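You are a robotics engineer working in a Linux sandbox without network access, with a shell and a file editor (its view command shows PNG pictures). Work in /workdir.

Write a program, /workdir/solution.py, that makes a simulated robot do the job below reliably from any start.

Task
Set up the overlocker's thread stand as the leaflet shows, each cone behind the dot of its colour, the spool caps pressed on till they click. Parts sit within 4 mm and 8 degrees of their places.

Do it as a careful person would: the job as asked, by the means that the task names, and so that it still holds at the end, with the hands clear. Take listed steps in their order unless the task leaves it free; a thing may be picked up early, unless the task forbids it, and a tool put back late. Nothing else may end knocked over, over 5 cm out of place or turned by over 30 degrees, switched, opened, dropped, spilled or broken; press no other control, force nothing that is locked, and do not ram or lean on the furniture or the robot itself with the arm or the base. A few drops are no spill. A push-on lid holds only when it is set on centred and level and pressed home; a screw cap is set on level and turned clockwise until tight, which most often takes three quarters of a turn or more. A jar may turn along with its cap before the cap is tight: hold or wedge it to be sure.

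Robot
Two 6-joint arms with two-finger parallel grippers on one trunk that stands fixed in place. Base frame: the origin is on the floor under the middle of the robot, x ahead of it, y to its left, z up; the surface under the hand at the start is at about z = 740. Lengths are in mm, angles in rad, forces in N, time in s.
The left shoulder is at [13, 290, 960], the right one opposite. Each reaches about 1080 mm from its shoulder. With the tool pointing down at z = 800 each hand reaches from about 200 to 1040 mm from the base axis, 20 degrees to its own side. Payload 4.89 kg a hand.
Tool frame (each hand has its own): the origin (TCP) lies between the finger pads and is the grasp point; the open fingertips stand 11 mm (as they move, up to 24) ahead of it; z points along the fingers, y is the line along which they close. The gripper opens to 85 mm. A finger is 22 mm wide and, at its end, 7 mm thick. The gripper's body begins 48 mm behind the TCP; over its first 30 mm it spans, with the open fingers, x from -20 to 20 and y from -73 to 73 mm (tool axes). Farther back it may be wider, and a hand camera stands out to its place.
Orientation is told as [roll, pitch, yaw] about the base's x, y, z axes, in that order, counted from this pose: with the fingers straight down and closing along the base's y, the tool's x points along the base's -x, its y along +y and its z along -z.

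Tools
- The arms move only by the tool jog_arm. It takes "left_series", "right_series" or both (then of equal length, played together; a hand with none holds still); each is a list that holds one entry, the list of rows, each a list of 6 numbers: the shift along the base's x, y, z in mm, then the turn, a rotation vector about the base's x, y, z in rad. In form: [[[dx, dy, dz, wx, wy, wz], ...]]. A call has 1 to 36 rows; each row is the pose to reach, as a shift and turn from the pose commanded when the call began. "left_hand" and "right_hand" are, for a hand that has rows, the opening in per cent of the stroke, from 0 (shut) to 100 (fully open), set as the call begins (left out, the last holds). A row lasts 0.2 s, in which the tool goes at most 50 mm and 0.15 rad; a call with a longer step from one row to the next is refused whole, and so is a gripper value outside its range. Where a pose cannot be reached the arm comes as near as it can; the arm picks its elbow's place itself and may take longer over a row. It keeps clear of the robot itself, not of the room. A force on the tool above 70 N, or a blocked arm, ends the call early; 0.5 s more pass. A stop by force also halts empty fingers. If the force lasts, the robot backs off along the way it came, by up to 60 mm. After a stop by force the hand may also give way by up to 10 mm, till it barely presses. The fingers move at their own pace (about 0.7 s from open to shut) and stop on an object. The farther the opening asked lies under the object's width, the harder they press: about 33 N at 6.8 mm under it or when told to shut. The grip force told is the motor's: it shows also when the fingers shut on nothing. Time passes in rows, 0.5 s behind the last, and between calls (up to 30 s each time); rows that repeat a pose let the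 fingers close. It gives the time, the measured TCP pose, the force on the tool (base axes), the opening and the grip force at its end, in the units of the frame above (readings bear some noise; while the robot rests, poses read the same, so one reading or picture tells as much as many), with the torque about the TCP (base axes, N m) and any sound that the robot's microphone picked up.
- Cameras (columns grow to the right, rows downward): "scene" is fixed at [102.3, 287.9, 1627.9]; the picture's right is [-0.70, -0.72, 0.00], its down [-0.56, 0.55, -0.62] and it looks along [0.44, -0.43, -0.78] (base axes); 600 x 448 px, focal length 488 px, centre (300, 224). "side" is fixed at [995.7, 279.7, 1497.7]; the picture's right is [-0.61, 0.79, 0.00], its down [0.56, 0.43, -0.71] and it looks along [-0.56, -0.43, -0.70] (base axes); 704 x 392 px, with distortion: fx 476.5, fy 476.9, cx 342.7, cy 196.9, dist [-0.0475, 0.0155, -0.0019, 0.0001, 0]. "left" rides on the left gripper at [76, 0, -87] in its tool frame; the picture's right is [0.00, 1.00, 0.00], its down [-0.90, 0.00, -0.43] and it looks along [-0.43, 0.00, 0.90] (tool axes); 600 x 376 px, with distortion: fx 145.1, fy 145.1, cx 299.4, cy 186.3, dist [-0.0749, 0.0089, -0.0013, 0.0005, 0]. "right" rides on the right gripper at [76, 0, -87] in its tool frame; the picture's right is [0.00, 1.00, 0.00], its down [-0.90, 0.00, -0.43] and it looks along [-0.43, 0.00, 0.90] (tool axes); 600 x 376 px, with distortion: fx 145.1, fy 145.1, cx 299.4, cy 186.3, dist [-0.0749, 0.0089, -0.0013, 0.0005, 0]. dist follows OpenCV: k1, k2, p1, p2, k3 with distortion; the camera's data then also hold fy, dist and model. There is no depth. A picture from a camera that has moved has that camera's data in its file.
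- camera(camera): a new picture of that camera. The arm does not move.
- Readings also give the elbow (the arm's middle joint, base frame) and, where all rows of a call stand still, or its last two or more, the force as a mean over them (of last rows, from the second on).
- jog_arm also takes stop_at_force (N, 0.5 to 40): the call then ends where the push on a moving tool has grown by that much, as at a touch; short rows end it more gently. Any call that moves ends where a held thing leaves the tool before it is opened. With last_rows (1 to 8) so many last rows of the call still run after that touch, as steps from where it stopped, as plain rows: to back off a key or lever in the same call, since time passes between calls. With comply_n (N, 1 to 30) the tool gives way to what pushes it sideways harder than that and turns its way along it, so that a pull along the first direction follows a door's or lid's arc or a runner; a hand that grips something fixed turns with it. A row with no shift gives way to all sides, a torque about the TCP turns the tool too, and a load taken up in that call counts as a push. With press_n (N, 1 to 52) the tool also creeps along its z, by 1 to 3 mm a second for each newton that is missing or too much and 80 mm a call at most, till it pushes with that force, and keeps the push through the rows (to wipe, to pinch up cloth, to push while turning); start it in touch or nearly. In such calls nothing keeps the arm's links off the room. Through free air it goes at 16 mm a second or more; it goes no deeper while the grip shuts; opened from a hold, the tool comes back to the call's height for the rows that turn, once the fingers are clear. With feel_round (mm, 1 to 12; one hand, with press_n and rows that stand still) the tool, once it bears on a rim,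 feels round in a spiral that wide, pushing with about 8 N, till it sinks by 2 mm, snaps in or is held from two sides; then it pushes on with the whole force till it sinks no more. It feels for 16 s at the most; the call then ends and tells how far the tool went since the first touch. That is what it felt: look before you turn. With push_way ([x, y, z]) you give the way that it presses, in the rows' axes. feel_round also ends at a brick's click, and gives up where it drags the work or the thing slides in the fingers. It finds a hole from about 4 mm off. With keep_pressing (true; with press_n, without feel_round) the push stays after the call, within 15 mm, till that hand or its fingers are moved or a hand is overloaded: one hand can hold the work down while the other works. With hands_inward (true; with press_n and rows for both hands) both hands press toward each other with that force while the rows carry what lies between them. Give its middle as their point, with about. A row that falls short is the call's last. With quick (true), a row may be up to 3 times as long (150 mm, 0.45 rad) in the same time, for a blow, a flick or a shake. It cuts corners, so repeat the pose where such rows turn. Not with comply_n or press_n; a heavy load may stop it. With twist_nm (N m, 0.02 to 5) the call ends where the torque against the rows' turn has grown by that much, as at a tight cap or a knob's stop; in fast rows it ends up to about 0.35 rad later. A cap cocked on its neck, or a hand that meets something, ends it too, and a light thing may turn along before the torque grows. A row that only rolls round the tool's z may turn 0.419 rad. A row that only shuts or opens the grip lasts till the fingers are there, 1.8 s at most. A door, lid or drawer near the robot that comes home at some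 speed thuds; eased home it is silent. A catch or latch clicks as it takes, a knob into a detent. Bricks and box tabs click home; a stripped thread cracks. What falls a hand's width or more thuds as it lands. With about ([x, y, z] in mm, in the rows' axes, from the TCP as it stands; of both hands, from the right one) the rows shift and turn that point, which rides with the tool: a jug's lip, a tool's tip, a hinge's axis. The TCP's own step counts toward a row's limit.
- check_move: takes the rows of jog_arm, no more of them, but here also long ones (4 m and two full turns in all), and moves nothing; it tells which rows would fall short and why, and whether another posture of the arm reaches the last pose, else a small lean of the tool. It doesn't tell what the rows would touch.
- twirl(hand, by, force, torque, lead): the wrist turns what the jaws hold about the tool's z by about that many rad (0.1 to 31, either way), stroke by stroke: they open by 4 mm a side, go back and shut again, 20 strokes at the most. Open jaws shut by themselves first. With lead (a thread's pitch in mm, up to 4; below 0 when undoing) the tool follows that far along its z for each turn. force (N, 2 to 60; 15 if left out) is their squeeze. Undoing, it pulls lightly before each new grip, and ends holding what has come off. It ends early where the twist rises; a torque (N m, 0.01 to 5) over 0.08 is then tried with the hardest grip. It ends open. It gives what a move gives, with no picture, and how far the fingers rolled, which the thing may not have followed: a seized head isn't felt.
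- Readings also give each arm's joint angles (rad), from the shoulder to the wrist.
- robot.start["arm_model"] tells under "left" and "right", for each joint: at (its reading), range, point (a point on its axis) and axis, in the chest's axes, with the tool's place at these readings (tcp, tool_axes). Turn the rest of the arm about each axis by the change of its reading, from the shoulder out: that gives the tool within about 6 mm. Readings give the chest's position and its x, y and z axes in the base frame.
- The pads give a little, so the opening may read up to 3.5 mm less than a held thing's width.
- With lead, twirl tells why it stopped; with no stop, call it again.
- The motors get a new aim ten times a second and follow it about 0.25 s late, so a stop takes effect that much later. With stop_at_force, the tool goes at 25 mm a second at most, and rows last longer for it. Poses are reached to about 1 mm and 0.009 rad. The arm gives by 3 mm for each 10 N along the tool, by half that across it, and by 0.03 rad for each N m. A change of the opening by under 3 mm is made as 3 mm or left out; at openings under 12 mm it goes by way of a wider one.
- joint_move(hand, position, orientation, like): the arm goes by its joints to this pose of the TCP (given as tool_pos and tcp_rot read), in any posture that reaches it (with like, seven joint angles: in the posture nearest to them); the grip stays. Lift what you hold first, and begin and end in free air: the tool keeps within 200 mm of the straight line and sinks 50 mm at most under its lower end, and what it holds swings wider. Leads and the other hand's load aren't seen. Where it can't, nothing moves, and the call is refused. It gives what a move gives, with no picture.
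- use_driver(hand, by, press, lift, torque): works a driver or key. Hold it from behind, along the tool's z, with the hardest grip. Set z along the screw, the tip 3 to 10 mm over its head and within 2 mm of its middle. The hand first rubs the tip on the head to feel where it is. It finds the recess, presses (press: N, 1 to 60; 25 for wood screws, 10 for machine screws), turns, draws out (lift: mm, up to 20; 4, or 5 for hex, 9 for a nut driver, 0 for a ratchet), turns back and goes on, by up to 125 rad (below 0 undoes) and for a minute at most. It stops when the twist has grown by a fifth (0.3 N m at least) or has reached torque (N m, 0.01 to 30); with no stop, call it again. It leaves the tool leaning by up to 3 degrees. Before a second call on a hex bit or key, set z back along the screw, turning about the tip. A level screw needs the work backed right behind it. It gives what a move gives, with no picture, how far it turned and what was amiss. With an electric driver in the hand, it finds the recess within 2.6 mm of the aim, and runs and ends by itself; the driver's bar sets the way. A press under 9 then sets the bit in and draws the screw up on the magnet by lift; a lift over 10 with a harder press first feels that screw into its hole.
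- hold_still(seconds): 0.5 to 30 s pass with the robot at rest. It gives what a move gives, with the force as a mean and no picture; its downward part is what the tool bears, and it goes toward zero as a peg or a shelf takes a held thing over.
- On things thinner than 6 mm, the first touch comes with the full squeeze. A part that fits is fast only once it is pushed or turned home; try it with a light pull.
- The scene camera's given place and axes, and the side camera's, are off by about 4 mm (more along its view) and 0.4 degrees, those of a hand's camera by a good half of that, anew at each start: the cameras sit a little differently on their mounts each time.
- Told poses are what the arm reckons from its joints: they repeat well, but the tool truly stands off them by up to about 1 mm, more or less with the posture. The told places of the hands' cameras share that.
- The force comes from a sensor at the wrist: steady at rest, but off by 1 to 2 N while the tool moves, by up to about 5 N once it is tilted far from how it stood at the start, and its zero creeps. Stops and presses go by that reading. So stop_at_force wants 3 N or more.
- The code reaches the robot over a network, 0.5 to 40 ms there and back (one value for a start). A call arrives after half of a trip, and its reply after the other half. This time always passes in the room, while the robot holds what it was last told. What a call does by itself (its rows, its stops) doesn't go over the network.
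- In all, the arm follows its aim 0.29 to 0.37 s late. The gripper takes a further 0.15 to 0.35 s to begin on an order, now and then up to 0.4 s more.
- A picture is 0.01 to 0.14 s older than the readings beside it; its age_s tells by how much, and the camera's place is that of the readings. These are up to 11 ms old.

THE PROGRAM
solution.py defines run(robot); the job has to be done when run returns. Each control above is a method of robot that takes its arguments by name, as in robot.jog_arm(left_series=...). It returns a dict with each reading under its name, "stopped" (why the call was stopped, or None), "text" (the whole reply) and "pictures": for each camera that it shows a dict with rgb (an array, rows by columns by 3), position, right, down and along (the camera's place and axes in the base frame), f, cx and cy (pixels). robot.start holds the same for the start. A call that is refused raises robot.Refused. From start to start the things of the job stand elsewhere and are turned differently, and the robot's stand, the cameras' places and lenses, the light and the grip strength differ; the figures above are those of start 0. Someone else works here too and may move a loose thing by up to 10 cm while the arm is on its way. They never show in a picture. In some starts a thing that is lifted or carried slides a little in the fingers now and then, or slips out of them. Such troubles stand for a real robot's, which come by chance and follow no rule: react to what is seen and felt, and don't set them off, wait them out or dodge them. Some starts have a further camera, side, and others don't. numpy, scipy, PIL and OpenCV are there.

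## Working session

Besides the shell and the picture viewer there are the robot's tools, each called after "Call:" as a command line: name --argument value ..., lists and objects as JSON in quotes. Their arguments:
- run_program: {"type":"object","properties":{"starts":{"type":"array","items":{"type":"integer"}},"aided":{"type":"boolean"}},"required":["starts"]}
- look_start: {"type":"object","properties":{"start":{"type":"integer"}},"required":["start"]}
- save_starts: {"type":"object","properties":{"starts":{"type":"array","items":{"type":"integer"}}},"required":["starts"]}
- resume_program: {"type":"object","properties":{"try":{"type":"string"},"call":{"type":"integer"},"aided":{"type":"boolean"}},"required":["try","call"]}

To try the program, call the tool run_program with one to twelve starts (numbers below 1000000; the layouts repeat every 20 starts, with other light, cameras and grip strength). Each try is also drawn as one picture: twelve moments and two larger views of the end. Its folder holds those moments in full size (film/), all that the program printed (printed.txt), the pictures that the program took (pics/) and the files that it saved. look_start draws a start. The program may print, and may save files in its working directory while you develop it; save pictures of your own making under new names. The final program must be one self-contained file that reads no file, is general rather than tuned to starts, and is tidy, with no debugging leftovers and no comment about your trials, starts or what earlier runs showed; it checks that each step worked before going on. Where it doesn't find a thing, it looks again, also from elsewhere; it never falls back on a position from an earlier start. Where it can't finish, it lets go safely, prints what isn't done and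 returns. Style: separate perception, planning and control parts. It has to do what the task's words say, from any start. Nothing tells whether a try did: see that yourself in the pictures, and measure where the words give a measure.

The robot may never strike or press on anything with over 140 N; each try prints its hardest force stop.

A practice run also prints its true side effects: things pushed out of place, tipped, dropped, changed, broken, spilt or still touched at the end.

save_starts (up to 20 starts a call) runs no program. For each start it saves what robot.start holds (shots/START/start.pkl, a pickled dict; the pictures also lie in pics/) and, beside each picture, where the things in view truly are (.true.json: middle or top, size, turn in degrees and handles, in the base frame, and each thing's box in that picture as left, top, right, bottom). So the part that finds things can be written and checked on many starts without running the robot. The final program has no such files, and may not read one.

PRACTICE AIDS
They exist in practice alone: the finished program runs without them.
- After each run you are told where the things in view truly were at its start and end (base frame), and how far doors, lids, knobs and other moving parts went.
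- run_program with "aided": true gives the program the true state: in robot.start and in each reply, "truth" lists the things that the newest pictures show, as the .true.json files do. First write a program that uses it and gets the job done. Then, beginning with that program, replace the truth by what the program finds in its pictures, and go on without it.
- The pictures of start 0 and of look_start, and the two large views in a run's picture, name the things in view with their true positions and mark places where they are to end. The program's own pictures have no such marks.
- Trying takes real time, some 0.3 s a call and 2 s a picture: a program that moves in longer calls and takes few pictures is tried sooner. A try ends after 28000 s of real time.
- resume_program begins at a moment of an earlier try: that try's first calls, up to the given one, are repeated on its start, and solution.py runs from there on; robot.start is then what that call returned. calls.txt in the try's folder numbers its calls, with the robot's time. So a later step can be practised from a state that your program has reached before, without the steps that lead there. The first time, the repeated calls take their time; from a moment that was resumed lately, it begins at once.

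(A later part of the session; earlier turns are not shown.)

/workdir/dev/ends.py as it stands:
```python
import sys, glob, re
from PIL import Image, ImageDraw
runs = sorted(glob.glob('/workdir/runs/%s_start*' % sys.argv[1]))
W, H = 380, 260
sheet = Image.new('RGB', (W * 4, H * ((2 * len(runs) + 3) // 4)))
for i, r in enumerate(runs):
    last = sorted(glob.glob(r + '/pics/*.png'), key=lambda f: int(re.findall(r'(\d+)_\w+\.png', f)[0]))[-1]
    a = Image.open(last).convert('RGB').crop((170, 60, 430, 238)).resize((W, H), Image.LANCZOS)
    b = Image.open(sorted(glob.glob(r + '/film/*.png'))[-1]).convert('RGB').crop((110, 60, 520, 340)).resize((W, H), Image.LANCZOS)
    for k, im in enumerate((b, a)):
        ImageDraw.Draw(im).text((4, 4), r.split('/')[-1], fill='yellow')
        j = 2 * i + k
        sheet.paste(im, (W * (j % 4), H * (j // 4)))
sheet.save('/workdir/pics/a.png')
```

View /workdir/pics/a.png

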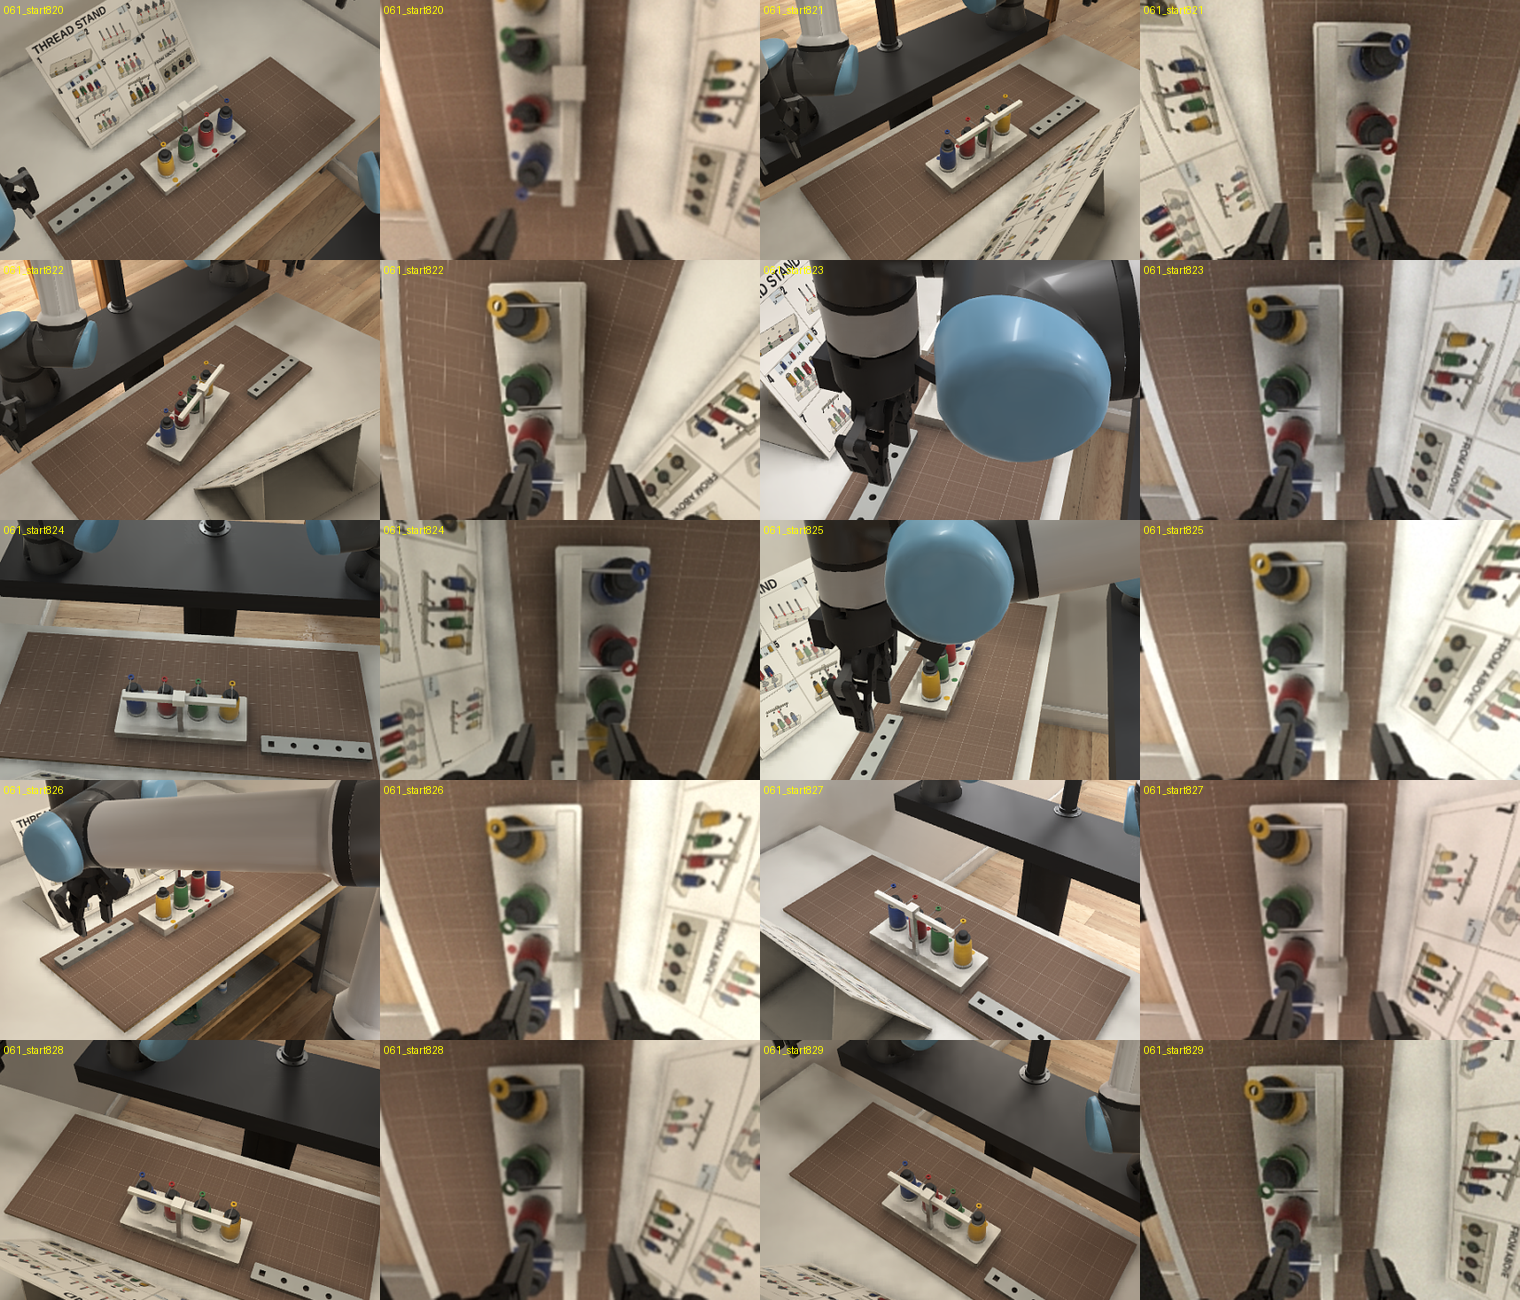

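Call:
run_program --starts '[830,831,832,833,834,835,836,837,838,839]'

```text
start 830: the program ran to its end; ended at 891 s after 542 calls; force stops 0; side effects: none; picture: runs/062_start830/film.png
truly, at the start (base frame, mm): thread stand base middle [445.0, 10.0, 761.0], turned -90.0 degrees; spindle middle [495.0, 375.0, 797.0], turned -90.0 degrees; cone holder middle [388.0, -209.0, 762.0], turned 135.0 degrees; overlocker cone middle [295.0, 220.0, 782.0], turned -90.0 degrees; spindle middle [495.0, 330.0, 797.0], turned -90.0 degrees; cone holder middle [346.0, -368.0, 762.0], turned 54.0 degrees; overlocker cone middle [368.0, 300.0, 782.0], turned -165.0 degrees; spindle middle [495.0, 285.0, 797.0], turned -90.0 degrees; cone holder middle [544.0, -354.0, 762.0], turned -9.0 degrees; overlocker cone middle [395.0, 210.0, 782.0], turned -90.0 degrees; spindle middle [495.0, 240.0, 797.0], turned -90.0 degrees; cone holder middle [433.0, -329.0, 762.0], turned -116.0 degrees; overlocker cone middle [295.0, 310.0, 782.0], turned -90.0 degrees; square mast middle [495.0, 195.0, 824.0], turned -90.0 degrees; thread guide middle [303.0, 52.0, 759.0], turned -85.0 degrees; spool cap middle [450.0, -190.0, 760.0], turned -90.0 degrees
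truly, at the end (base frame, mm): thread stand base middle [445.0, 10.0, 761.0], turned -90.0 degrees; spindle middle [437.0, -86.0, 803.0], turned -90.0 degrees; cone holder middle [437.0, -86.0, 786.0], turned 165.0 degrees; overlocker cone middle [437.0, 106.0, 810.0], turned -76.0 degrees; spindle middle [437.0, -22.0, 803.0], turned -81.0 degrees; cone holder middle [437.0, 106.0, 786.0], turned 70.0 degrees; overlocker cone middle [437.0, 43.0, 810.0], turned 165.0 degrees; spindle middle [437.0, 42.0, 803.0], turned -91.0 degrees; cone holder middle [437.0, 42.0, 786.0], turned 6.0 degrees; overlocker cone middle [437.0, -22.0, 810.0], turned -90.0 degrees; spindle middle [437.0, 106.0, 803.0], turned -90.0 degrees; cone holder middle [437.0, -22.0, 786.0], turned -82.0 degrees; overlocker cone middle [437.0, -86.0, 810.0], turned -105.0 degrees; square mast middle [481.0, 10.0, 830.0], turned -90.0 degrees; thread guide middle [461.0, 10.0, 899.0], turned -91.0 degrees; spool cap middle [437.0, -86.0, 848.0], turned -75.0 degrees
spindle at -32 mm along the base: the spindle has shifted in the fingers
yellow cone at +96 mm along the base: the yellow cone has shifted in the fingers
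yellow cone at +96 mm along the base: the yellow cone has shifted in the fingers
spool cap at +96 mm along the base: the spool cap is no longer there

start 831: the program ran to its end; ended at 738 s after 442 calls; force stops 0; side effects: none; picture: runs/062_start831/film.png
truly, at the start (base frame, mm): thread stand base middle [545.0, -40.0, 761.0], turned -90.0 degrees; spindle middle [595.0, 325.0, 797.0], turned -90.0 degrees; cone holder middle [413.0, -278.0, 762.0], turned 174.0 degrees; overlocker cone middle [395.0, 170.0, 782.0], turned -90.0 degrees; spindle middle [595.0, 280.0, 797.0], turned -90.0 degrees; cone holder middle [402.0, -345.0, 762.0], turned -176.0 degrees; overlocker cone middle [485.0, 250.0, 782.0], turned -90.0 degrees; spindle middle [595.0, 235.0, 797.0], turned -90.0 degrees; cone holder middle [674.0, -272.0, 758.0], turned 89.0 degrees; overlocker cone middle [495.0, 160.0, 782.0], turned -90.0 degrees; spindle middle [595.0, 190.0, 797.0], turned -90.0 degrees; cone holder middle [464.0, -391.0, 762.0], turned 80.0 degrees; overlocker cone middle [395.0, 260.0, 782.0], turned -90.0 degrees; square mast middle [595.0, 145.0, 824.0], turned -90.0 degrees; thread guide middle [401.0, -40.0, 759.0], turned -90.0 degrees; spool cap middle [536.0, -252.0, 760.0], turned -101.0 degrees
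truly, at the end (base frame, mm): thread stand base middle [545.0, -40.0, 761.0], turned -90.0 degrees; spindle middle [537.0, -136.0, 803.0], turned -90.0 degrees; cone holder middle [537.0, -72.0, 786.0], turned 144.0 degrees; overlocker cone middle [537.0, 57.0, 810.0], turned -90.0 degrees; spindle middle [537.0, -72.0, 803.0], turned -90.0 degrees; cone holder middle [537.0, -8.0, 786.0], turned 169.0 degrees; overlocker cone middle [538.0, -8.0, 810.0], turned -90.0 degrees; spindle middle [537.0, -8.0, 803.0], turned -90.0 degrees; cone holder middle [537.0, -136.0, 786.0], turned 35.0 degrees; overlocker cone middle [537.0, -72.0, 810.0], turned -90.0 degrees; spindle middle [537.0, 56.0, 803.0], turned -90.0 degrees; cone holder middle [537.0, 57.0, 786.0], turned 65.0 degrees; overlocker cone middle [537.0, -135.0, 810.0], turned -90.0 degrees; square mast middle [581.0, -39.0, 830.0], turned -89.0 degrees; thread guide middle [561.0, -39.0, 899.0], turned -90.0 degrees; spool cap middle [537.0, -136.0, 848.0], turned -117.0 degrees

start 832: the program ran to its end; ended at 710 s after 425 calls; force stops 0; side effects: none; picture: runs/062_start832/film.png
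truly, at the start (base frame, mm): thread stand base middle [495.0, -90.0, 761.0], turned -90.0 degrees; spindle middle [545.0, 275.0, 797.0], turned -90.0 degrees; cone holder middle [408.0, -440.0, 762.0], turned 138.0 degrees; overlocker cone middle [345.0, 120.0, 782.0], turned -90.0 degrees; spindle middle [545.0, 230.0, 797.0], turned -90.0 degrees; cone holder middle [335.0, -457.0, 762.0], turned -15.0 degrees; overlocker cone middle [435.0, 200.0, 782.0], turned -90.0 degrees; spindle middle [545.0, 185.0, 797.0], turned -90.0 degrees; cone holder middle [425.0, -290.0, 762.0], turned -90.0 degrees; overlocker cone middle [445.0, 110.0, 782.0], turned -90.0 degrees; spindle middle [545.0, 140.0, 797.0], turned -90.0 degrees; cone holder middle [584.0, -465.0, 762.0], turned 65.0 degrees; overlocker cone middle [345.0, 210.0, 782.0], turned -90.0 degrees; square mast middle [545.0, 95.0, 824.0], turned -90.0 degrees; thread guide middle [353.0, -60.0, 759.0], turned -118.0 degrees; spool cap middle [500.0, -290.0, 760.0], turned -90.0 degrees
truly, at the end (base frame, mm): thread stand base middle [495.0, -90.0, 761.0], turned -90.0 degrees; spindle middle [487.0, -186.0, 803.0], turned -91.0 degrees; cone holder middle [487.0, -122.0, 786.0], turned 122.0 degrees; overlocker cone middle [487.0, 7.0, 810.0], turned -91.0 degrees; spindle middle [487.0, -122.0, 803.0], turned -90.0 degrees; cone holder middle [487.0, 6.0, 786.0], turned -32.0 degrees; overlocker cone middle [487.0, -57.0, 810.0], turned -90.0 degrees; spindle middle [487.0, -58.0, 803.0], turned -90.0 degrees; cone holder middle [487.0, -186.0, 786.0], turned -120.0 degrees; overlocker cone middle [487.0, -121.0, 810.0], turned -90.0 degrees; spindle middle [487.0, 6.0, 803.0], turned -90.0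 degrees; cone holder middle [487.0, -57.0, 786.0], turned 51.0 degrees; overlocker cone middle [487.0, -186.0, 810.0], turned -90.0 degrees; square mast middle [531.0, -89.0, 830.0], turned -90.0 degrees; thread guide middle [511.0, -90.0, 899.0], turned -90.0 degrees; spool cap middle [487.0, -186.0, 848.0], turned -105.0 degrees
yellow cone at +96 mm along the base: the yellow cone has shifted in the fingers

start 833: the program ran to its end; ended at 722 s after 441 calls; force stops 0; side effects: none; picture: runs/062_start833/film.png
truly, at the start (base frame, mm): thread stand base middle [495.0, -90.0, 761.0], turned -90.0 degrees; spindle middle [545.0, 275.0, 797.0], turned -90.0 degrees; cone holder middle [486.0, -434.0, 762.0], turned 69.0 degrees; overlocker cone middle [345.0, 120.0, 782.0], turned -90.0 degrees; spindle middle [545.0, 230.0, 797.0], turned -90.0 degrees; cone holder middle [388.0, -364.0, 762.0], turned -108.0 degrees; overlocker cone middle [435.0, 200.0, 782.0], turned -90.0 degrees; spindle middle [545.0, 185.0, 797.0], turned -90.0 degrees; cone holder middle [294.0, -314.0, 762.0], turned 91.0 degrees; overlocker cone middle [427.0, 92.0, 782.0], turned -34.0 degrees; spindle middle [545.0, 140.0, 797.0], turned -90.0 degrees; cone holder middle [374.0, -462.0, 762.0], turned 139.0 degrees; overlocker cone middle [345.0, 210.0, 782.0], turned -90.0 degrees; square mast middle [545.0, 95.0, 824.0], turned -90.0 degrees; thread guide middle [351.0, -90.0, 759.0], turned -90.0 degrees; spool cap middle [500.0, -290.0, 760.0], turned -90.0 degrees
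truly, at the end (base frame, mm): thread stand base middle [495.0, -90.0, 761.0], turned -90.0 degrees; spindle middle [487.0, -186.0, 803.0], turned -91.0 degrees; cone holder middle [487.0, -58.0, 786.0], turned 39.0 degrees; overlocker cone middle [487.0, 7.0, 810.0], turned -90.0 degrees; spindle middle [487.0, -122.0, 803.0], turned -90.0 degrees; cone holder middle [487.0, -186.0, 786.0], turned -139.0 degrees; overlocker cone middle [487.0, -57.0, 810.0], turned -90.0 degrees; spindle middle [487.0, -58.0, 803.0], turned -91.0 degrees; cone holder middle [487.0, -122.0, 786.0], turned 77.0 degrees; overlocker cone middle [487.0, -122.0, 810.0], turned -36.0 degrees; spindle middle [487.0, 6.0, 803.0], turned -90.0 degrees; cone holder middle [487.0, 6.0, 786.0], turned 125.0 degrees; overlocker cone middle [487.0, -186.0, 810.0], turned -81.0 degrees; square mast middle [531.0, -90.0, 830.0], turned -90.0 degrees; thread guide middle [512.0, -90.0, 899.0], turned -90.0 degrees; spool cap middle [487.0, -186.0, 848.0], turned -60.0 degrees
blue cone at -96 mm along the base: the blue cone slipped out of the fingers

start 834: the program ran to its end; ended at 714 s after 434 calls; force stops 0; side effects: none; picture: runs/062_start834/film.png
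truly, at the start (base frame, mm): thread stand base middle [570.0, -60.0, 761.0], turned -88.0 degrees; spindle middle [648.0, 320.0, 797.0], turned -90.0 degrees; cone holder middle [540.0, -403.0, 762.0], turned -122.0 degrees; overlocker cone middle [447.0, 166.0, 782.0], turned -90.0 degrees; spindle middle [647.0, 275.0, 797.0], turned -90.0 degrees; cone holder middle [406.0, -391.0, 762.0], turned 41.0 degrees; overlocker cone middle [573.0, 249.0, 782.0], turned -59.0 degrees; spindle middle [647.0, 230.0, 797.0], turned -90.0 degrees; cone holder middle [377.0, -286.0, 760.0], turned -176.0 degrees; overlocker cone middle [547.0, 156.0, 782.0], turned -90.0 degrees; spindle middle [647.0, 185.0, 797.0], turned -90.0 degrees; cone holder middle [702.0, -381.0, 762.0], turned -5.0 degrees; overlocker cone middle [438.0, 251.0, 782.0], turned -47.0 degrees; square mast middle [647.0, 140.0, 824.0], turned -90.0 degrees; thread guide middle [451.0, -44.0, 759.0], turned -90.0 degrees; spool cap middle [600.0, -245.0, 760.0], turned -90.0 degrees
truly, at the end (base frame, mm): thread stand base middle [570.0, -60.0, 761.0], turned -88.0 degrees; spindle middle [564.0, -156.0, 803.0], turned -90.0 degrees; cone holder middle [562.0, -92.0, 786.0], turned -136.0 degrees; overlocker cone middle [558.0, 37.0, 810.0], turned -90.0 degrees; spindle middle [562.0, -92.0, 803.0], turned -91.0 degrees; cone holder middle [558.0, 37.0, 786.0], turned 11.0 degrees; overlocker cone middle [561.0, -27.0, 810.0], turned -59.0 degrees; spindle middle [560.0, -28.0, 803.0], turned -91.0 degrees; cone holder middle [564.0, -156.0, 786.0], turned -101.0 degrees; overlocker cone middle [562.0, -92.0, 810.0], turned -90.0 degrees; spindle middle [558.0, 36.0, 803.0], turned -90.0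 degrees; cone holder middle [560.0, -27.0, 786.0], turned 40.0 degrees; overlocker cone middle [564.0, -156.0, 810.0], turned -47.0 degrees; square mast middle [605.0, -59.0, 830.0], turned -88.0 degrees; thread guide middle [586.0, -59.0, 899.0], turned -88.0 degrees; spool cap middle [564.0, -156.0, 848.0], turned -106.0 degrees

start 835: the program ran to its end; ended at 725 s after 429 calls; force stops 0; side effects: none; picture: runs/062_start835/film.png
truly, at the start (base frame, mm): thread stand base middle [545.0, 60.0, 761.0], turned -90.0 degrees; spindle middle [595.0, 425.0, 797.0], turned -90.0 degrees; cone holder middle [327.0, -235.0, 760.0], turned -132.0 degrees; overlocker cone middle [395.0, 270.0, 782.0], turned -90.0 degrees; spindle middle [595.0, 380.0, 797.0], turned -90.0 degrees; cone holder middle [456.0, -316.0, 762.0], turned 118.0 degrees; overlocker cone middle [520.0, 333.0, 782.0], turned 18.0 degrees; spindle middle [595.0, 335.0, 797.0], turned -90.0 degrees; cone holder middle [613.0, -316.0, 762.0], turned 65.0 degrees; overlocker cone middle [495.0, 260.0, 782.0], turned -90.0 degrees; spindle middle [595.0, 290.0, 797.0], turned -90.0 degrees; cone holder middle [434.0, -165.0, 762.0], turned -117.0 degrees; overlocker cone middle [416.0, 350.0, 782.0], turned 75.0 degrees; square mast middle [595.0, 245.0, 824.0], turned -90.0 degrees; thread guide middle [401.0, 60.0, 759.0], turned -90.0 degrees; spool cap middle [550.0, -140.0, 760.0], turned -90.0 degrees
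truly, at the end (base frame, mm): thread stand base middle [545.0, 60.0, 761.0], turned -90.0 degrees; spindle middle [537.0, -36.0, 803.0], turned -90.0 degrees; cone holder middle [538.0, 28.0, 786.0], turned -14.0 degrees; overlocker cone middle [538.0, 157.0, 810.0], turned -90.0 degrees; spindle middle [537.0, 28.0, 803.0], turned -90.0 degrees; cone holder middle [537.0, 157.0, 786.0], turned 101.0 degrees; overlocker cone middle [536.0, 93.0, 810.0], turned 17.0 degrees; spindle middle [537.0, 92.0, 803.0], turned -90.0 degrees; cone holder middle [537.0, 92.0, 786.0], turned 96.0 degrees; overlocker cone middle [538.0, 28.0, 810.0], turned -90.0 degrees; spindle middle [537.0, 156.0, 803.0], turned -89.0 degrees; cone holder middle [537.0, -36.0, 786.0], turned -86.0 degrees; overlocker cone middle [537.0, -36.0, 810.0], turned 75.0 degrees; square mast middle [581.0, 60.0, 830.0], turned -91.0 degrees; thread guide middle [562.0, 60.0, 899.0], turned -90.0 degrees; spool cap middle [537.0, -36.0, 848.0], turned -89.0 degrees

start 836: the program ran to its end; ended at 803 s after 485 calls; force stops 0; side effects: none; picture: runs/062_start836/film.png
truly, at the start (base frame, mm): thread stand base middle [545.0, 10.0, 761.0], turned -90.0 degrees; spindle middle [595.0, 375.0, 797.0], turned -90.0 degrees; cone holder middle [326.0, -225.0, 759.0], turned 107.0 degrees; overlocker cone middle [395.0, 220.0, 782.0], turned -90.0 degrees; spindle middle [595.0, 330.0, 797.0], turned -90.0 degrees; cone holder middle [447.0, -368.0, 762.0], turned 109.0 degrees; overlocker cone middle [485.0, 300.0, 782.0], turned -90.0 degrees; spindle middle [595.0, 285.0, 797.0], turned -90.0 degrees; cone holder middle [329.0, -308.0, 761.0], turned 30.0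 degrees; overlocker cone middle [495.0, 210.0, 782.0], turned -90.0 degrees; spindle middle [595.0, 240.0, 797.0], turned -90.0 degrees; cone holder middle [406.0, -231.0, 762.0], turned -113.0 degrees; overlocker cone middle [386.0, 295.0, 782.0], turned 17.0 degrees; square mast middle [595.0, 195.0, 824.0], turned -90.0 degrees; thread guide middle [433.0, -1.0, 759.0], turned -84.0 degrees; spool cap middle [550.0, -190.0, 760.0], turned -90.0 degrees
truly, at the end (base frame, mm): thread stand base middle [545.0, 10.0, 761.0], turned -90.0 degrees; spindle middle [537.0, -86.0, 803.0], turned -90.0 degrees; cone holder middle [537.0, -22.0, 786.0], turned -158.0 degrees; overlocker cone middle [537.0, 106.0, 810.0], turned -90.0 degrees; spindle middle [537.0, -22.0, 803.0], turned -90.0 degrees; cone holder middle [537.0, 106.0, 786.0], turned 142.0 degrees; overlocker cone middle [538.0, 43.0, 810.0], turned -90.0 degrees; spindle middle [537.0, 42.0, 803.0], turned -92.0 degrees; cone holder middle [537.0, 43.0, 786.0], turned 142.0 degrees; overlocker cone middle [538.0, -22.0, 810.0], turned -90.0 degrees; spindle middle [537.0, 106.0, 803.0], turned -90.0 degrees; cone holder middle [537.0, -86.0, 786.0], turned -113.0 degrees; overlocker cone middle [537.0, -85.0, 810.0], turned 15.0 degrees; square mast middle [581.0, 10.0, 830.0], turned -90.0 degrees; thread guide middle [562.0, 10.0, 899.0], turned -90.0 degrees; spool cap middle [537.0, -86.0, 848.0], turned -90.0 degrees

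start 837: the program ran to its end; ended at 776 s after 463 calls; force stops 0; side effects: none; picture: runs/062_start837/film.png
truly, at the start (base frame, mm): thread stand base middle [695.0, -40.0, 761.0], turned -90.0 degrees; spindle middle [745.0, 325.0, 797.0], turned -90.0 degrees; cone holder middle [610.0, -321.0, 762.0], turned -146.0 degrees; overlocker cone middle [545.0, 170.0, 782.0], turned -90.0 degrees; spindle middle [745.0, 280.0, 797.0], turned -90.0 degrees; cone holder middle [489.0, -379.0, 762.0], turned -105.0 degrees; overlocker cone middle [635.0, 250.0, 782.0], turned -90.0 degrees; spindle middle [745.0, 235.0, 797.0], turned -90.0 degrees; cone holder middle [475.0, -297.0, 759.0], turned -66.0 degrees; overlocker cone middle [645.0, 160.0, 782.0], turned -90.0 degrees; spindle middle [745.0, 190.0, 797.0], turned -90.0 degrees; cone holder middle [694.0, -410.0, 762.0], turned 40.0 degrees; overlocker cone middle [526.0, 273.0, 782.0], turned 1.0 degrees; square mast middle [745.0, 145.0, 824.0], turned -90.0 degrees; thread guide middle [582.0, -9.0, 759.0], turned -80.0 degrees; spool cap middle [700.0, -240.0, 760.0], turned -90.0 degrees
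truly, at the end (base frame, mm): thread stand base middle [695.0, -40.0, 761.0], turned -90.0 degrees; spindle middle [687.0, -136.0, 803.0], turned -90.0 degrees; cone holder middle [687.0, -72.0, 786.0], turned -117.0 degrees; overlocker cone middle [687.0, 56.0, 810.0], turned -91.0 degrees; spindle middle [687.0, -72.0, 803.0], turned -90.0 degrees; cone holder middle [687.0, 56.0, 786.0], turned -77.0 degrees; overlocker cone middle [687.0, -8.0, 810.0], turned -90.0 degrees; spindle middle [687.0, -8.0, 803.0], turned -89.0 degrees; cone holder middle [687.0, -136.0, 786.0], turned 38.0 degrees; overlocker cone middle [687.0, -71.0, 810.0], turned -90.0 degrees; spindle middle [687.0, 56.0, 803.0], turned -89.0 degrees; cone holder middle [687.0, -8.0, 786.0], turned 55.0 degrees; overlocker cone middle [688.0, -136.0, 810.0], turned 1.0 degrees; square mast middle [731.0, -40.0, 830.0], turned -90.0 degrees; thread guide middle [711.0, -40.0, 899.0], turned -90.0 degrees; spool cap middle [687.0, -136.0, 848.0], turned -75.0 degrees
cone holder at -32 mm along the base: the cone holder is no longer there

start 838: the program ran to its end; ended at 717 s after 439 calls; force stops 0; side effects: none; picture: runs/062_start838/film.png
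truly, at the start (base frame, mm): thread stand base middle [545.0, -90.0, 761.0], turned -90.0 degrees; spindle middle [595.0, 275.0, 797.0], turned -90.0 degrees; cone holder middle [466.0, -296.0, 762.0], turned 138.0 degrees; overlocker cone middle [409.0, 137.0, 782.0], turned -125.0 degrees; spindle middle [595.0, 230.0, 797.0], turned -90.0 degrees; cone holder middle [471.0, -437.0, 762.0], turned -44.0 degrees; overlocker cone middle [485.0, 200.0, 782.0], turned -90.0 degrees; spindle middle [595.0, 185.0, 797.0], turned -90.0 degrees; cone holder middle [567.0, -442.0, 762.0], turned -74.0 degrees; overlocker cone middle [495.0, 110.0, 782.0], turned -90.0 degrees; spindle middle [595.0, 140.0, 797.0], turned -90.0 degrees; cone holder middle [357.0, -375.0, 762.0], turned 10.0 degrees; overlocker cone middle [406.0, 214.0, 782.0], turned -90.0 degrees; square mast middle [595.0, 95.0, 824.0], turned -90.0 degrees; thread guide middle [443.0, -116.0, 759.0], turned 87.0 degrees; spool cap middle [550.0, -290.0, 760.0], turned -90.0 degrees
truly, at the end (base frame, mm): thread stand base middle [545.0, -90.0, 761.0], turned -90.0 degrees; spindle middle [537.0, -186.0, 803.0], turned -90.0 degrees; cone holder middle [538.0, -187.0, 786.0], turned 94.0 degrees; overlocker cone middle [538.0, 7.0, 810.0], turned -125.0 degrees; spindle middle [537.0, -122.0, 803.0], turned -90.0 degrees; cone holder middle [537.0, 6.0, 786.0], turned -73.0 degrees; overlocker cone middle [537.0, -58.0, 810.0], turned -90.0 degrees; spindle middle [537.0, -58.0, 803.0], turned -90.0 degrees; cone holder middle [538.0, -59.0, 786.0], turned -103.0 degrees; overlocker cone middle [537.0, -122.0, 810.0], turned -89.0 degrees; spindle middle [537.0, 6.0, 803.0], turned -89.0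 degrees; cone holder middle [537.0, -122.0, 786.0], turned -19.0 degrees; overlocker cone middle [538.0, -186.0, 810.0], turned -90.0 degrees; square mast middle [581.0, -90.0, 830.0], turned -90.0 degrees; thread guide middle [562.0, -90.0, 899.0], turned -90.0 degrees; spool cap middle [537.0, -186.0, 848.0], turned -121.0 degrees
cone holder at -96 mm along the base: the cone holder is no longer there

start 839: the program ran to its end; ended at 840 s after 504 calls; force stops 0; side effects: none; picture: runs/062_start839/film.png
truly, at the start (base frame, mm): thread stand base middle [795.0, -40.0, 761.0], turned -90.0 degrees; spindle middle [845.0, 325.0, 797.0], turned -90.0 degrees; cone holder middle [804.0, -386.0, 762.0], turned -74.0 degrees; overlocker cone middle [645.0, 170.0, 782.0], turned -90.0 degrees; spindle middle [845.0, 280.0, 797.0], turned -90.0 degrees; cone holder middle [591.0, -383.0, 762.0], turned -167.0 degrees; overlocker cone middle [719.0, 245.0, 782.0], turned -22.0 degrees; spindle middle [845.0, 235.0, 797.0], turned -90.0 degrees; cone holder middle [574.0, -312.0, 759.0], turned -44.0 degrees; overlocker cone middle [745.0, 160.0, 782.0], turned -90.0 degrees; spindle middle [845.0, 190.0, 797.0], turned -90.0 degrees; cone holder middle [692.0, -341.0, 762.0], turned -164.0 degrees; overlocker cone middle [642.0, 274.0, 782.0], turned 173.0 degrees; square mast middle [845.0, 145.0, 824.0], turned -90.0 degrees; thread guide middle [651.0, -40.0, 759.0], turned -90.0 degrees; spool cap middle [800.0, -240.0, 760.0], turned -90.0 degrees
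truly, at the end (base frame, mm): thread stand base middle [795.0, -40.0, 761.0], turned -90.0 degrees; spindle middle [787.0, -136.0, 803.0], turned -165.0 degrees; cone holder middle [787.0, -72.0, 786.0], turned -104.0 degrees; overlocker cone middle [788.0, 56.0, 810.0], turned -90.0 degrees; spindle middle [787.0, -72.0, 803.0], turned -70.0 degrees; cone holder middle [788.0, 56.0, 786.0], turned 179.0 degrees; overlocker cone middle [788.0, -8.0, 810.0], turned -19.0 degrees; spindle middle [787.0, -8.0, 803.0], turned -90.0 degrees; cone holder middle [788.0, -9.0, 786.0], turned 23.0 degrees; overlocker cone middle [787.0, -72.0, 810.0], turned -90.0 degrees; spindle middle [787.0, 56.0, 803.0], turned -90.0 degrees; cone holder middle [787.0, -136.0, 786.0], turned 167.0 degrees; overlocker cone middle [787.0, -136.0, 810.0], turned 112.0 degrees; square mast middle [831.0, -40.0, 830.0], turned -90.0 degrees; thread guide middle [812.0, -40.0, 899.0], turned -90.0 degrees; spool cap middle [787.0, -136.0, 848.0], turned -106.0 degrees
cone holder at +32 mm along the base: the cone holder slipped out of the fingers
green cone at +32 mm along the base: the green cone is no longer there
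green cone at +32 mm along the base: the green cone has shifted in the fingers
```

```bash
cd /workdir; python dev/ends.py 062; grep -l "Not done" runs/06[12]_start*/printed.txt; cmp solution.py runs/062_start839/solution.py && cmp solution.py runs/061_start820/solution.py && echo same; grep -n "#" solution.py | grep -v "=====\|----" | cut -c1-170 | awk -F'#' '{print $2}' | head -90
```

```text
same
 Geometry
 from above, the fingers come down to this height over its foot
 what lies between the pads then
 from the side or from below it is held at this height
 what lies between the pads then
 the jaws open this much wider
 the angles from upright at which it can lie
 the angles from which it settles upright on the table
 so many spins about its axis leave it the same
 the different ways in which the jaws may close across it
 the places along the base's y; the dots lie toward its -x
 the shaft's flanks mirror what it lies on, so it looks slim
 these hardly stand out against the base
 the tool's axes: fingers down, closing along the base's y
 in the tool frame
 The wrist: from the TCP to its last joint, on to the middle one, and sideways to the forearm's plane.
 Perception
 A tint is (log(red / green), log(blue / green)) once the picture's white is 1.
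 Colours: the direction of the tint, how far it may differ, and the least length of the tint.
 Other materials: the ranges of the brightness and of the tint.
 how much brighter white things look than the hand
 for each try to pick it up, the tool's pose then, if any
 pictures of it from several sides, while it has not been touched
 burnt out is not tinted
 where edges are not rubbed out
 it may mirror the mat
 ratings
 the spread of a thing that stands on a known level
 of one that may lean or lie
 of one that is held at one point
 and of one that sits on a rod
 the corners of the area that is searched
 the top of the mat
 the leaflet leans back from no nearer than this
 (shape, pose on the base)
 matches that turned out to be nothing
 it is long enough to stay on top of the row of caps
 a cap shares its outline with its cone's rim
 its eyes cannot be hidden inside a cone
 a part that leans on something may be in any posture
 Planning
 of the tool from straight down
 a part may be let go that high over the mat
 between a part and the top of what it goes on or in
 an arm is cramped with its wrist nearer than this to its upright axis
 a load may slide down in the fingers
 the arm cuts corners
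 of the tool against the part's axis
 the jaws may shut that much farther than the width
 where it is set down on the mat, if it does not go to its seat
 What the part rests on is no higher than its underside, however that was measured.
 till it is over its neighbours
 it goes in as it stood in the rack, if it can
 Control
 in one call
 the held part, with its pose in the tool frame
 of the held part
 Job
 at one step
 heights above the mat
 the latter two: a fit to a picture broke down
 the force that counts as a touch
 Where a part is tried, across and along the jaws, if it does not go in where it is aimed.
 on the base
 how far it slides in or on
 the step whose part it goes on
 the one at work; the other is parked
 for each shape that has gone astray, where it was last
 One poor view means that the base was pushed meanwhile or, if it stays so, glare.
 a fallen one goes first, else the farthest
 the hand keeps clear of it meanwhile
 a standing rod shows less well from above than it did from the sides
 the nearer views show it end-on, and less exactly
 a steeper one topples
 it may have tipped over
 it may have leant on that neighbour
 Each step gets a second chance before the guide comes over the cones.
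```

View /workdir/pics/a.png

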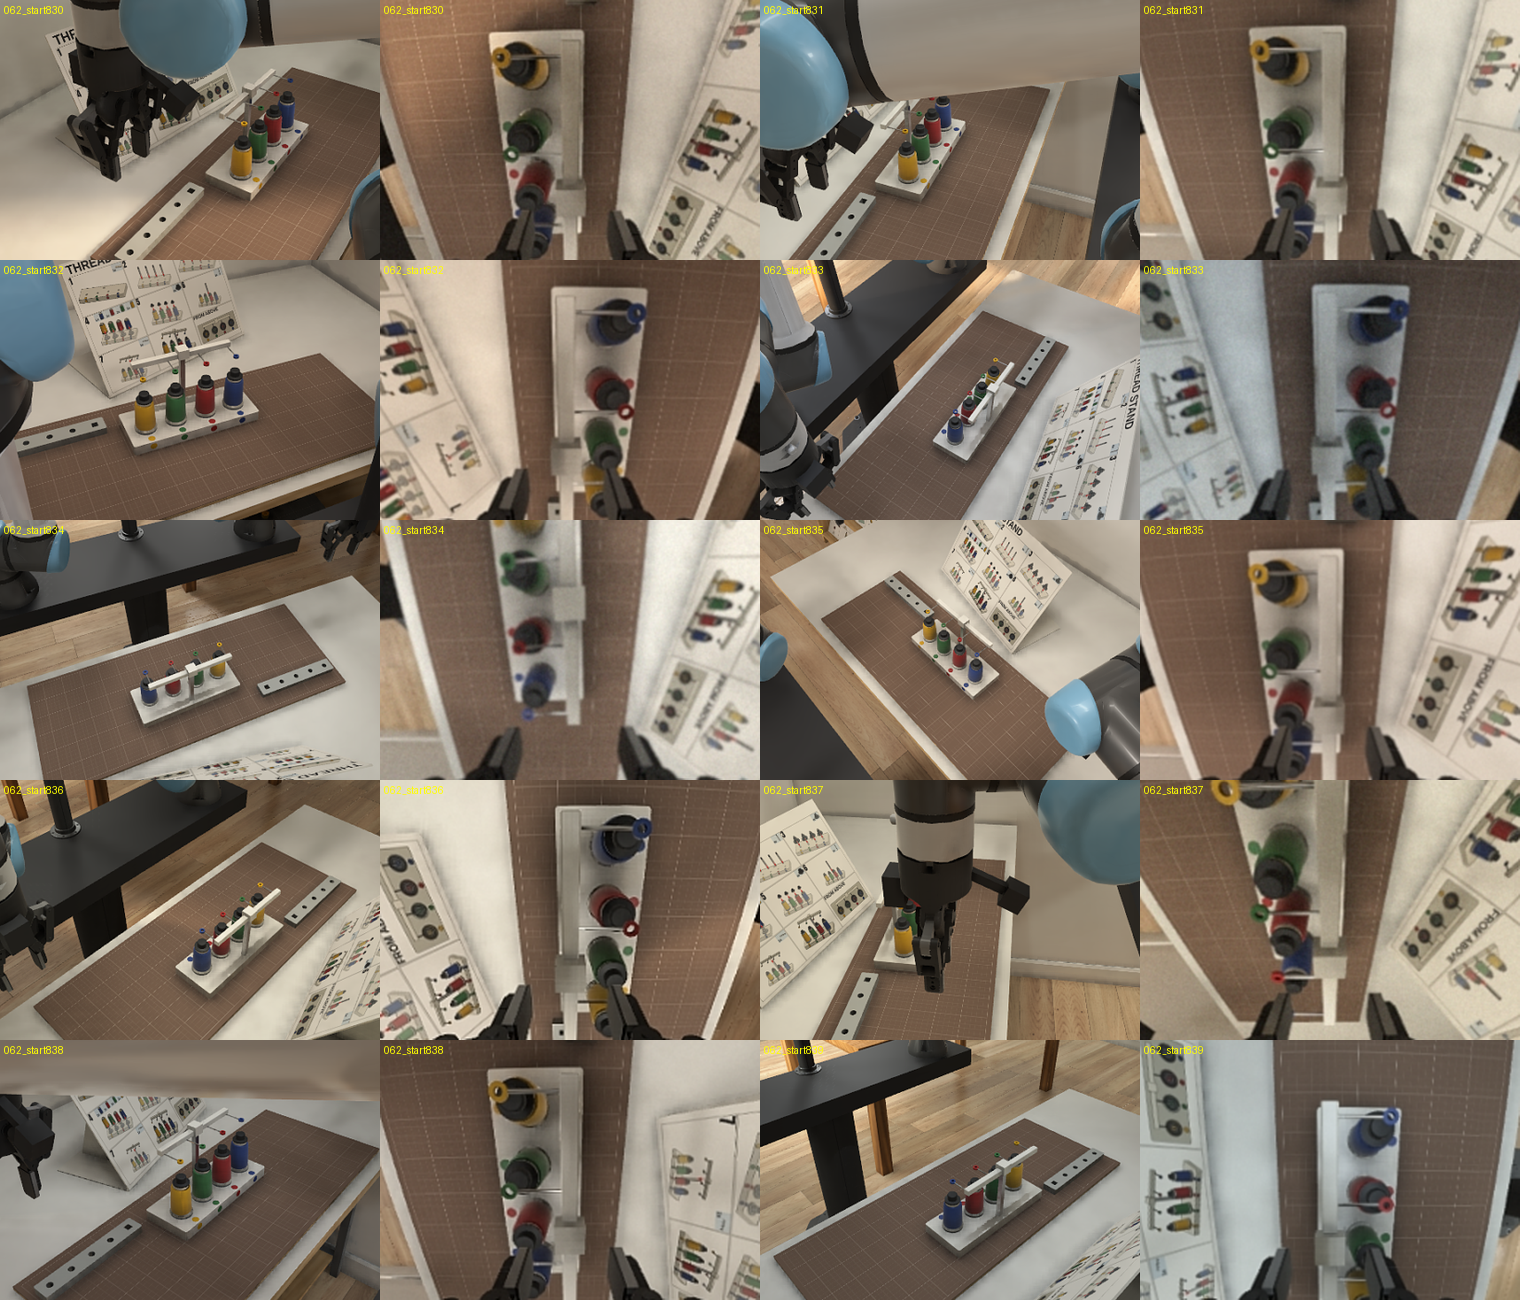

